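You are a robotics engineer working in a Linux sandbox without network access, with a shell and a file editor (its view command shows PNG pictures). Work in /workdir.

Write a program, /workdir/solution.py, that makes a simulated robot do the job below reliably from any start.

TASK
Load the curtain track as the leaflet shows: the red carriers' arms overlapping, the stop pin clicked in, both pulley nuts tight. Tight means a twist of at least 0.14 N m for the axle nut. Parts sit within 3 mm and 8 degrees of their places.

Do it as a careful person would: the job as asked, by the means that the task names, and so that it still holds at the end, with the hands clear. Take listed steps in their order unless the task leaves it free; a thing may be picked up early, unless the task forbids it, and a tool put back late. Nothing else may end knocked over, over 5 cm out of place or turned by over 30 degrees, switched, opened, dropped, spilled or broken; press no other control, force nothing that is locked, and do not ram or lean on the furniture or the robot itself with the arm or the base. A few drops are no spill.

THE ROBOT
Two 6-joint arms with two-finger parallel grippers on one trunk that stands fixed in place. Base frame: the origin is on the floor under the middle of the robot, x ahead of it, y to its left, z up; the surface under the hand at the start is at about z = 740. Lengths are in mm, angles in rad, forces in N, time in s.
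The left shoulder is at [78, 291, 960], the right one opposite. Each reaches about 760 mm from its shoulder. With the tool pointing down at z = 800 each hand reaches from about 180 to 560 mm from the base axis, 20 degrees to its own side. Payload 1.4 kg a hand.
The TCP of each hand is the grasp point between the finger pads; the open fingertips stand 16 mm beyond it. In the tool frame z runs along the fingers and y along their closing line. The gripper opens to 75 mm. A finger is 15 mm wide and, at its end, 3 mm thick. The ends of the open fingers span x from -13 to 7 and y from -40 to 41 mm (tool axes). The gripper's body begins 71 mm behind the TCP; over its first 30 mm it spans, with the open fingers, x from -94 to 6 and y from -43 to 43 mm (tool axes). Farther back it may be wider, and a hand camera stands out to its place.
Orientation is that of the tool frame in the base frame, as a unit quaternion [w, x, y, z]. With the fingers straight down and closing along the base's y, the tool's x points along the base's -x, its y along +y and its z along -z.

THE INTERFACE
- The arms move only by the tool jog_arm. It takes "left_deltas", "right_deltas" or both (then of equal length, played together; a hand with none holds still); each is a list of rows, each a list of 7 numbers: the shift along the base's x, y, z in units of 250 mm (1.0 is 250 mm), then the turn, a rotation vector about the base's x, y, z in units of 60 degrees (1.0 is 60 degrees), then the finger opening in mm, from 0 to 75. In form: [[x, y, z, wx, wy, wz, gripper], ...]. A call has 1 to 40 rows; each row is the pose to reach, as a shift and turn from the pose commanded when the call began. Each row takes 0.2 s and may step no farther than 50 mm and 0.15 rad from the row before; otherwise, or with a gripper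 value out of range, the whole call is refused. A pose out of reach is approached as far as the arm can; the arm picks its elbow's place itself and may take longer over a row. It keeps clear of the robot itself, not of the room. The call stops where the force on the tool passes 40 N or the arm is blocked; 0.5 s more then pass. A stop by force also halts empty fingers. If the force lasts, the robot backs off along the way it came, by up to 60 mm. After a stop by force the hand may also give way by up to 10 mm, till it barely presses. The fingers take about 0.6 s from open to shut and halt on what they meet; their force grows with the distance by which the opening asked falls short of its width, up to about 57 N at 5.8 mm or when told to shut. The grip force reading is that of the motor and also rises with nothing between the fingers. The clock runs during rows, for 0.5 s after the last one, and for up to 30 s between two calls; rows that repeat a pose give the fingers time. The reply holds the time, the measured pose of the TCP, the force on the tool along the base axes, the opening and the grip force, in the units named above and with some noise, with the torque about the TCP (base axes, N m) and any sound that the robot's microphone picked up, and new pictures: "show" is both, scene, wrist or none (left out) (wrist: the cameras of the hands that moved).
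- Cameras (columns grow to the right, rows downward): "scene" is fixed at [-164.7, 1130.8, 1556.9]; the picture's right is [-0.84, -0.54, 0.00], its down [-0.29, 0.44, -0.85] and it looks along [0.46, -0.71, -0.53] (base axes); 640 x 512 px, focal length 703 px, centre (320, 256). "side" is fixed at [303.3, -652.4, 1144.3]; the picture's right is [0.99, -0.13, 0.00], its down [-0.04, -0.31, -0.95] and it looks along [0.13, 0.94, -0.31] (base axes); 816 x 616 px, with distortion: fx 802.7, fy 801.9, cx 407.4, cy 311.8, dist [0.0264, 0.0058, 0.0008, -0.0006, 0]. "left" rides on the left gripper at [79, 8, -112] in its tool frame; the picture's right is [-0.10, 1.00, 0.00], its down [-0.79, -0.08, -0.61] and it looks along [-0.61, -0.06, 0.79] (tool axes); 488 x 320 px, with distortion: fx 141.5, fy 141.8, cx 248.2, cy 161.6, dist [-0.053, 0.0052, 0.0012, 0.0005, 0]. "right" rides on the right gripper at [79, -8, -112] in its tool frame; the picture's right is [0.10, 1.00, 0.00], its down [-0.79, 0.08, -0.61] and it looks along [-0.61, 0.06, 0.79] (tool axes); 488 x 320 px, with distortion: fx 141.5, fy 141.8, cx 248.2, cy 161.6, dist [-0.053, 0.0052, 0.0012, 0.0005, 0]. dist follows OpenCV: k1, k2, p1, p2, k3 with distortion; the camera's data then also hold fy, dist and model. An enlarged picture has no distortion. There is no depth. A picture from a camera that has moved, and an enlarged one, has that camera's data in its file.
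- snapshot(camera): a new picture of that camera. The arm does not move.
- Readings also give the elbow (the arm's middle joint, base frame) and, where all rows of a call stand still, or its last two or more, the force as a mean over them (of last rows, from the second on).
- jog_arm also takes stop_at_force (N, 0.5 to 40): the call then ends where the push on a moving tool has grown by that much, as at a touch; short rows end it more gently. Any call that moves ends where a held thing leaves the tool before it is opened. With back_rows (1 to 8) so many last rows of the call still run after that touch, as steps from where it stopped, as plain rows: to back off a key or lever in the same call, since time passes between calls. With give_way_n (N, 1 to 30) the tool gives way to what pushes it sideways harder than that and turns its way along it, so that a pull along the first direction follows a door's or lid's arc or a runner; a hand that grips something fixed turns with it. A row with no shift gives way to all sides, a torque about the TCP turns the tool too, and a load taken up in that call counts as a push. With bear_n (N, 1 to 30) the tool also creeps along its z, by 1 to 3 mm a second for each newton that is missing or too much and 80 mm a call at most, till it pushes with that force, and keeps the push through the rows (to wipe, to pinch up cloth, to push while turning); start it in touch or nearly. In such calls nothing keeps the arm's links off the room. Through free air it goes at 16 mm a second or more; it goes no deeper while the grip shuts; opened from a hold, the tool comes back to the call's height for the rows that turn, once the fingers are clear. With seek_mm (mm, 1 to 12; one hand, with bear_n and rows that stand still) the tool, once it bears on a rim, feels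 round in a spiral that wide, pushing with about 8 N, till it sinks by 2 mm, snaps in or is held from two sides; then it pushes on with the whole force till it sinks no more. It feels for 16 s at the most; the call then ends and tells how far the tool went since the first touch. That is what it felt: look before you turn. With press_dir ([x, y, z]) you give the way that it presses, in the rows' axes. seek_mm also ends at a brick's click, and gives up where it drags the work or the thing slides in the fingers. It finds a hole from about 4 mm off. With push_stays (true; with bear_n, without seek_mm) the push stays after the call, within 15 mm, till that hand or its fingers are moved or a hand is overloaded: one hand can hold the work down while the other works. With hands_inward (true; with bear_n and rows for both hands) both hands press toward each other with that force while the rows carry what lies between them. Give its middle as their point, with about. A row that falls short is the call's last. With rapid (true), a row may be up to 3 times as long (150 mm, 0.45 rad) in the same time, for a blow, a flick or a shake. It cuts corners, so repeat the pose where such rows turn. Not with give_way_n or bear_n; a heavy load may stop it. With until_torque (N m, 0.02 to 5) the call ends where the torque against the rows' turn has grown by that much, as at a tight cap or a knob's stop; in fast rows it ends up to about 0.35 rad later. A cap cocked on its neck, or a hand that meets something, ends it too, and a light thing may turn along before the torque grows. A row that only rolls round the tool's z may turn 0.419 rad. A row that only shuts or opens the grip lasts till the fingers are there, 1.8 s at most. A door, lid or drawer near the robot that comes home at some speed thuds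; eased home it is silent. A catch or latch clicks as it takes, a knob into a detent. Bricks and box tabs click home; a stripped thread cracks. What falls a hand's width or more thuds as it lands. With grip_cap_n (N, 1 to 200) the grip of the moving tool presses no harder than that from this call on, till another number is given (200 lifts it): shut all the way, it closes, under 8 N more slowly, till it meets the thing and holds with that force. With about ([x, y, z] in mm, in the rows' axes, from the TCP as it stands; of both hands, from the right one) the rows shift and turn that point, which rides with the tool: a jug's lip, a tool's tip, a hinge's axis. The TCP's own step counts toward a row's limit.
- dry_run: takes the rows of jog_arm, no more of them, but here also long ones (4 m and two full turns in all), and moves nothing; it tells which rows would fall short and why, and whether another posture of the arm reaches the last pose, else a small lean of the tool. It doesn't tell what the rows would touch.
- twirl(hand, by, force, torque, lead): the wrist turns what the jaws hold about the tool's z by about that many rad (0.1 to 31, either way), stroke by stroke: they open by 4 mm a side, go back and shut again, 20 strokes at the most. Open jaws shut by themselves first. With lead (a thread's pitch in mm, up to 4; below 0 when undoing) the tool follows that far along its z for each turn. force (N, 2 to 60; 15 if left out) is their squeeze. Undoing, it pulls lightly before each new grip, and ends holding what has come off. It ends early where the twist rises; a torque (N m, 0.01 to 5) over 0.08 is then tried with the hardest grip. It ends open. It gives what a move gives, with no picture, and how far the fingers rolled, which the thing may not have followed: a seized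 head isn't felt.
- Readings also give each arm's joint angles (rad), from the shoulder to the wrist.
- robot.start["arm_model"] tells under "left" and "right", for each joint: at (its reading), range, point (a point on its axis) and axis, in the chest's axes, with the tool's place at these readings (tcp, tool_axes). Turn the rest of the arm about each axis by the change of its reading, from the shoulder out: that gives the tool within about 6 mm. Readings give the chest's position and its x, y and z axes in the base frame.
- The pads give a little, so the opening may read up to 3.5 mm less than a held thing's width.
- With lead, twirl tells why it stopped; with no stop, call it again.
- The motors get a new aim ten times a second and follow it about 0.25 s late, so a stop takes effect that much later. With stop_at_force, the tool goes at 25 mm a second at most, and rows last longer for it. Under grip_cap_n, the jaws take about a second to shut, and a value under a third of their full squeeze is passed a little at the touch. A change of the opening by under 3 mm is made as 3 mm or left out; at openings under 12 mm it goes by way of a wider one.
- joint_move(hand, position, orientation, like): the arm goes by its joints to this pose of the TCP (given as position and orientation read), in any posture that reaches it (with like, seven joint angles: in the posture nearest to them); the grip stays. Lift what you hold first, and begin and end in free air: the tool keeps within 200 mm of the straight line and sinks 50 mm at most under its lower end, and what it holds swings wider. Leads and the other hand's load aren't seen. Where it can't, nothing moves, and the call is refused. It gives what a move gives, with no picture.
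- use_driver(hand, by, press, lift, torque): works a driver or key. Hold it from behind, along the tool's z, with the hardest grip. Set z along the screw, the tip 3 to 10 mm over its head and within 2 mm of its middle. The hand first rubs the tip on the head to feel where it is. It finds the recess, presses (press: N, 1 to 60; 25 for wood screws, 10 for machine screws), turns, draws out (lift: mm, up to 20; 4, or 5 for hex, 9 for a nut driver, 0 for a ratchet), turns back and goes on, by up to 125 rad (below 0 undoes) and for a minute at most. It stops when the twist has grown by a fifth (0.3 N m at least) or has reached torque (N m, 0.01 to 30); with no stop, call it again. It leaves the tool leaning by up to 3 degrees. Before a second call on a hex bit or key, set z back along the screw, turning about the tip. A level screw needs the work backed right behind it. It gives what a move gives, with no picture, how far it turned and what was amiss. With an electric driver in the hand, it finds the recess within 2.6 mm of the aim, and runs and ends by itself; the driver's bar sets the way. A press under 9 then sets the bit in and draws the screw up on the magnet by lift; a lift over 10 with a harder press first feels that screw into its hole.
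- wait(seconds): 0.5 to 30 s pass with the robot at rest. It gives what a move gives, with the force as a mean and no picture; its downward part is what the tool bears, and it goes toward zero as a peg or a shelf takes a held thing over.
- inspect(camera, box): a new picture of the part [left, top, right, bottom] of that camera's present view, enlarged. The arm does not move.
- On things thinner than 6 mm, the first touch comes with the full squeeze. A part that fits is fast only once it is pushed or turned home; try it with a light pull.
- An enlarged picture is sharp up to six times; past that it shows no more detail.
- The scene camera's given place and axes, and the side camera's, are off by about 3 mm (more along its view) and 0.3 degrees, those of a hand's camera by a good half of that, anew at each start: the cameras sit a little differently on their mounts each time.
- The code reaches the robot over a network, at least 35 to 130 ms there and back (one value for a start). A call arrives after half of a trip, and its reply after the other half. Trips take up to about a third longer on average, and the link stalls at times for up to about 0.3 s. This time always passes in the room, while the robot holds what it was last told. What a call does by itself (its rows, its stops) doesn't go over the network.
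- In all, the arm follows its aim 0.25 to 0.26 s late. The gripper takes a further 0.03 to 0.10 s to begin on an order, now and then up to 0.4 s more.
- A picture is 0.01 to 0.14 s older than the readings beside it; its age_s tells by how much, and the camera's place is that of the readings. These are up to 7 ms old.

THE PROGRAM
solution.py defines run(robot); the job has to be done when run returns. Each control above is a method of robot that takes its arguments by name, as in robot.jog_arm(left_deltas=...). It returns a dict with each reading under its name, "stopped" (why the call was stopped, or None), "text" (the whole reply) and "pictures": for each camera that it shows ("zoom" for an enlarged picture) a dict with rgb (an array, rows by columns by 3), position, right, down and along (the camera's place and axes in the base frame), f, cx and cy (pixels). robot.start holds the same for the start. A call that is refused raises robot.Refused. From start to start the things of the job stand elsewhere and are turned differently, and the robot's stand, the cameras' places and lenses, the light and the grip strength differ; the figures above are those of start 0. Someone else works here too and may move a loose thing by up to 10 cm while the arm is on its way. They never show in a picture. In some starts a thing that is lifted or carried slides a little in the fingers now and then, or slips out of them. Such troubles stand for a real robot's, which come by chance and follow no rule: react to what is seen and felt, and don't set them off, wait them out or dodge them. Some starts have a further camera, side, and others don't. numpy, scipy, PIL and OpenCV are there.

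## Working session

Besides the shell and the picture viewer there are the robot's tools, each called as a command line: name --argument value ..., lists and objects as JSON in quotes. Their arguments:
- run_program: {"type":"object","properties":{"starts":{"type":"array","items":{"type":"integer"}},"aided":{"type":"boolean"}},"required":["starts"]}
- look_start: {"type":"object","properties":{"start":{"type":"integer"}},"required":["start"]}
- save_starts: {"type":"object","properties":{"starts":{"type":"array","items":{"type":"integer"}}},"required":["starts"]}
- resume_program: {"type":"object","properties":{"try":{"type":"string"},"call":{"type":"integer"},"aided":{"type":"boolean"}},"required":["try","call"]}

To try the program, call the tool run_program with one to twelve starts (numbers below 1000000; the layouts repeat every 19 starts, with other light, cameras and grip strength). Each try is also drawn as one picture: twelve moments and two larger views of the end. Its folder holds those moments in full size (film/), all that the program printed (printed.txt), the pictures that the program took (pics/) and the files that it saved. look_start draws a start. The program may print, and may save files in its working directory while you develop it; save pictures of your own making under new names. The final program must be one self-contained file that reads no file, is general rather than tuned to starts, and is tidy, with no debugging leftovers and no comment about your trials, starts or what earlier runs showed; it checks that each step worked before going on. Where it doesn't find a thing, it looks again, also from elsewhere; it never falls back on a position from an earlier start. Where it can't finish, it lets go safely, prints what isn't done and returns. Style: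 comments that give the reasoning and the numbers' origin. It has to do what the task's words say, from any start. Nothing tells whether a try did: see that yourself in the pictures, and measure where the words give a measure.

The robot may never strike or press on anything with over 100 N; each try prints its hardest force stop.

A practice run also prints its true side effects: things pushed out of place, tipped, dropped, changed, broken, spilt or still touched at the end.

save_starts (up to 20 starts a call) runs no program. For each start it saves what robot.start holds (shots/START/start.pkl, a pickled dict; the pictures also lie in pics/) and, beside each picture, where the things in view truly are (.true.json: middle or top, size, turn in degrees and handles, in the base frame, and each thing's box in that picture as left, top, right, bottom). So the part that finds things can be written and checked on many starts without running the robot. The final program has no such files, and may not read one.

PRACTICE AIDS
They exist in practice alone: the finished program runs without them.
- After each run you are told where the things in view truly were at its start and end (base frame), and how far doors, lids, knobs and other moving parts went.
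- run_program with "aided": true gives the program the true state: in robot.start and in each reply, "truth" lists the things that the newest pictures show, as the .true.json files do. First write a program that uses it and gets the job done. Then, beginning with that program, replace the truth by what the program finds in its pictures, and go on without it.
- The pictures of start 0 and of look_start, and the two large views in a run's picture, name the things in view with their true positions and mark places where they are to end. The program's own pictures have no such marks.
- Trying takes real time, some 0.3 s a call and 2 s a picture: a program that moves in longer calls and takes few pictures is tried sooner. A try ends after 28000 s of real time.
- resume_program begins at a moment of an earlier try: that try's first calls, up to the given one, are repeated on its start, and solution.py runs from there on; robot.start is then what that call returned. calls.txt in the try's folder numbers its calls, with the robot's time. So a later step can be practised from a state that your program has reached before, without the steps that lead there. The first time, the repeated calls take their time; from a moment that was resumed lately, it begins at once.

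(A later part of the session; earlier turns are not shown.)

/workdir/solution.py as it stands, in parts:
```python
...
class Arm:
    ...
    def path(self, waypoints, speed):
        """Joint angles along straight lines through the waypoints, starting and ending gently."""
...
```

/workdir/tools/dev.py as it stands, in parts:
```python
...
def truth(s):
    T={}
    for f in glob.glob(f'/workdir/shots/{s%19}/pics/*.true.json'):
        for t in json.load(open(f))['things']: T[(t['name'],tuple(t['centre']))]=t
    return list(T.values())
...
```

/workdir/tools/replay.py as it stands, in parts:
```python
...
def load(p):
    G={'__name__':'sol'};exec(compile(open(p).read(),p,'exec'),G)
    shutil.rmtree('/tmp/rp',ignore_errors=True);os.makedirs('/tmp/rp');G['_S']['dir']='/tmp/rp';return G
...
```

```bash
cd /workdir && cat > /tmp/chk.py <<'EOF'
import sys;sys.path.insert(0,'/workdir/tools')
from dev import *
for s in range(19):
    f=[f for f in glob.glob(f'/workdir/shots/{s}/pics/*scene*.true.json')][0]
    J=json.load(open(f))
    print(s,''.join({'curtain glider':'g','master carrier':'C','cord pulley':'p','axle nut':'n','stop pin':'!'}.get(t['name'],'?') for t in J['things']),[t['yaw'] for t in truth(s) if 'carrier' in t['name']],[k for k in J if k!='things'])
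for d in sorted(glob.glob('/workdir/runs/018_*')+glob.glob('/workdir/runs/010_*')):
    log=pickle.load(open(d+'/log.pkl','rb'))
    T=np.array([r['left_wrist_torque']+r['left_contact_force'] for n,k,r in log if n=='jog_arm'])
    print(d[-12:],T.mean(0),T.std(0),abs(T).max(0))
EOF
OMP_NUM_THREADS=1 python /tmp/chk.py; sed -n '/^def run/,/^# ----/p' runs/015_start6/solution.py | head -70
```

```text
0 ggggCCggggpp!nn [-71.0, 110.0] ['time_s']
1 ggggCCggggpp!nn [-99.0, 119.0] ['time_s']
2 ggggCCggggpp!nn [-98.0, 90.0] ['time_s']
3 ggggCCggggpp!nn [-115.0, 98.0] ['time_s']
4 ggggCCggggpp!nn [-78.0, 69.0] ['time_s']
5 ggggCCggggpp!nn [-66.0, 63.0] ['time_s']
6 ggggCCggggpp!nn [-71.0, 72.0] ['time_s']
7 ggggCCggggpp!nn [-122.0, 92.0] ['time_s']
8 ggggCCggggpp!nn [-90.0, 92.0] ['time_s']
9 ggggCCggggpp!nn [-110.0, 83.0] ['time_s']
10 ggggCCggggpp!nn [-84.0, 114.0] ['time_s']
11 ggggCCggggpp!nn? [-79.0, 83.0] ['time_s']
12 ggggCCggggpp!nn [-102.0, 72.0] ['time_s']
13 ggggCCggggpp!nn [-105.0, 102.0] ['time_s']
14 ggggCCggggpp!nn [-64.0, 61.0] ['time_s']
15 ggggCCggggpp!nn [-89.0, 88.0] ['time_s']
16 ggggCCggggpp!nn [-108.0, 101.0] ['time_s']
17 ggggCCggggpp!nn? [-93.0, 115.0] ['time_s']
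18 ggggCCggggpp!nn [-93.0, 67.0] ['time_s']
/010_start19 [ 0.01 -0.01  0.01 -0.27  0.22  0.09] [0.01 0.03 0.02 0.88 0.31 0.58] [0.03 0.05 0.05 1.6  0.9  0.8 ]
/010_start20 [ 0.01  0.    0.    0.02 -0.21 -0.3 ] [0.02 0.01 0.01 0.89 0.65 0.69] [0.04 0.04 0.02 1.5  1.3  1.3 ]
/010_start21 [ 0.02 -0.    0.01 -0.47  0.14 -0.08] [0.02 0.03 0.01 1.06 0.45 0.48] [0.05 0.05 0.03 2.7  1.1  1.  ]
/010_start22 [-0.   -0.    0.01  0.04  0.01  0.18] [0.02 0.02 0.03 0.71 0.64 0.4 ] [0.03 0.03 0.06 1.6  1.1  0.9 ]
/010_start23 [ 0.01 -0.   -0.02 -0.24  0.2  -0.04] [0.01 0.01 0.02 0.75 0.47 0.64] [0.03 0.02 0.05 2.1  1.   1.1 ]
/010_start24 [-0.    0.01 -0.01 -0.08 -0.16 -0.36] [0.02 0.02 0.03 0.81 0.34 0.45] [0.04 0.04 0.05 1.9  0.7  1.  ]
/010_start26 [ 0.    0.    0.   -0.16  0.16  0.22] [0.01 0.02 0.02 0.65 0.59 0.26] [0.02 0.04 0.03 1.1  1.5  0.7 ]
/010_start27 [ 0.02 -0.   -0.    0.1  -0.17 -0.19] [0.02 0.02 0.01 0.71 0.38 0.5 ] [0.05 0.03 0.02 1.6  0.7  1.  ]
/010_start28 [ 0.01 -0.    0.   -0.32  0.07 -0.04] [0.02 0.01 0.01 0.57 0.39 0.26] [0.05 0.02 0.02 1.4  0.7  0.6 ]
/010_start29 [ 0.    0.01 -0.    0.09 -0.12  0.24] [0.02 0.01 0.03 1.27 0.47 0.62] [0.03 0.04 0.07 3.1  0.9  1.2 ]
/010_start30 [ 0.01 -0.01  0.01 -0.14 -0.22 -0.14] [0.02 0.02 0.02 0.95 0.44 0.49] [0.07 0.04 0.05 1.9  1.   1.  ]
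/010_start36 [ 0.01  0.01  0.02 -0.12 -0.01  0.03] [0.03 0.03 0.02 0.93 0.29 0.54] [0.05 0.05 0.04 1.5  0.6  0.9 ]
s/018_start2 [-0.   -0.    0.   -0.12  0.02 -0.05] [0.02 0.03 0.02 1.33 0.67 0.59] [0.06 0.06 0.07 3.3  2.1  1.6 ]
s/018_start3 [ 0.   -0.   -0.   -0.11  0.1  -0.06] [0.02 0.02 0.02 1.42 0.68 0.56] [0.07 0.07 0.08 4.   2.4  1.6 ]
s/018_start5 [ 0.    0.    0.   -0.23  0.05 -0.12] [0.02 0.03 0.02 1.29 0.73 0.54] [0.07 0.07 0.06 4.2  2.4  1.3 ]
def runner_shape(length, paint, with_arm):
    """A glider or a carrier: a foot with tapered ends, a stem and an eye. The arm points to -y."""
    def section(half, height, y):
        return [(-half, y, 0), (half, y, 0), (half, y, height), (-half, y, height)]

    def eye(radius, x):
        return circle(radius, x, 0, EYE_Z, corners=28)[:, [2, 0, 1]]

    end = length / 2
    solids = [Solid([section(11, 12, -end), section(13, 13.5, 3 - end),
                     section(13, 13.5, end - 3), section(11, 12, end)], paint),
              Solid([bevelled(3, 7, 1.5, 2, z) for z in (13.5, 38)], paint),
              Solid([eye(EYE_RADIUS, x) for x in (-3, 3)], paint, curved=True)]
    if with_arm:
        solids += [box((7.1, 9.4), (-45.9, 5.9), (23.6, 35.4), paint),
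                   box((2, 7.1), (-5, 5), (23.6, 35.4), paint, crisp=False)]
    return Shape(solids, [(eye(4.45, 3 * side), (side, 0, 0)) for side in (-1, 1)])


@lru_cache(maxsize=None)
def hand_shape(opening, bulky=False):
    """The gripper in tool axes as it looks, or, if bulky, with all of it that may bump into things."""
    # Sections of a finger: z, x from and to, and its two faces counted outward from the opening.
    sections = [(13.0, -4, 3.9, -0.3, 2.3), (11.8, -6.5, 6.4, -0.3, 2.5), (-12.3, -28, 6.3, 0.5, 6.8),
                (-28.1, -42.1, 6.3, 1.6, 13.1), (-56, -72, 6.3, 2, 25)]
    if bulky:  # the pads reach some 2 mm farther than the fingers seem to
        sections[:2] = [(15.0, -6, 6, 0, 3), (14.0, -7.5, 7, 0, 3.1)]
    solids = [box((-94, 6), (-50, 50), (-101, -56), HAND, crisp=False),
              Solid([circle(34, z, x=-44, corners=10) for z in (-190, -101)], HAND, crisp=False)]
    for side in (-1, 1):
        rings = [rectangle(x0, x1, side * (opening / 2 + inner), side * (opening / 2 + outer), z)
                 for z, x0, x1, inner, outer in sections]
        solids += [Solid(rings[:3], HAND), Solid(rings[2:4], HAND), Solid(rings[3:], HAND, crisp=False)]
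    if bulky:  # the camera, a cube behind its lens, and its stalk
        square = ((68, -120), (90, -104), (106, -125), (84, -141))
        solids += [Solid([[(x, y, z) for x, z in square] for y in (-22, 22)], HAND),
                   box((-12, 80), (-20, 20), (-145, -120), HAND)]
    return Shape(solids)


TRACK = track_shape()
GLIDER_LENGTH, CARRIER_LENGTH = 30.0, 44.0
GLIDER = runner_shape(GLIDER_LENGTH, WHITE, with_arm=False)
CARRIER = runner_shape(CARRIER_LENGTH, RED, with_arm=True)
PULLEY = Shape([turned([(PULLEY_RADIUS, 0), (PULLEY_RADIUS, 2), (15, 7)], BLUE),
                turned([(15, 7), (PULLEY_RADIUS, 12), (PULLEY_RADIUS, DISC_HEIGHT)], BLUE),
                turned([(18.5, 2), (18.5, 12)], BLUE, crisp=False)], [(circle(6.5, DISC_HEIGHT), (0, 0, 1))])
NUT = Shape([turned([(8, 0), (8, 4)], BRASS, crisp=False),
             turned([(NUT_RADIUS, 4), (NUT_RADIUS, DISC_HEIGHT)], BRASS)], [(circle(4.3, DISC_HEIGHT), (0, 0, 1))])
PIN = Shape([turned([(2, 0), (3.1, 2), (3.1, PIN_SHANK)], METAL),
             turned([(PIN_HEAD_RADIUS, PIN_SHANK), (PIN_HEAD_RADIUS, PIN_LENGTH - 0.8),
                     (PIN_HEAD_RADIUS - 0.8, PIN_LENGTH)], ORANGE)])
PIN_BLOCK = Shape([box((-20, 20), (-20, 20), (0, 18.5), WOOD)])


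# ---------------------------------------------------------------------------------------------
def run(robot):
    b = restore("014_start6", 110, robot)
    arm = b.left
    AY = 330
    part = next(p for p in b.parts if p.holder)
    z = 62.6
    part.holder, part.T = None, b.on_track(AXLE_X, AY, z)
    def at(z, az): return b.on_track(AXLE_X, AY, z + 3.5) @ tool(az * DEG, 36 * DEG) @ pose((-6, 0, -15))
    def height():
        v = arm.picture(apply(b.on_track(AXLE_X, AY, 0), grid((-25, 25), (-35, 35), (35, 90))), 0)
        b.sight_track(arm, [arm.picture(), v])
        f = locate([v], NUT, [part.T], [.5, .5, 2, .01, .01, .001], 4, b.bodies([part]) + b.hands())
        note("NUT", (inv(b.on_track(AXLE_X, AY, 0)) @ f.T)[:3, 3], f.support, fit=f)
        return f.T[2, 3] - TABLE_Z
```

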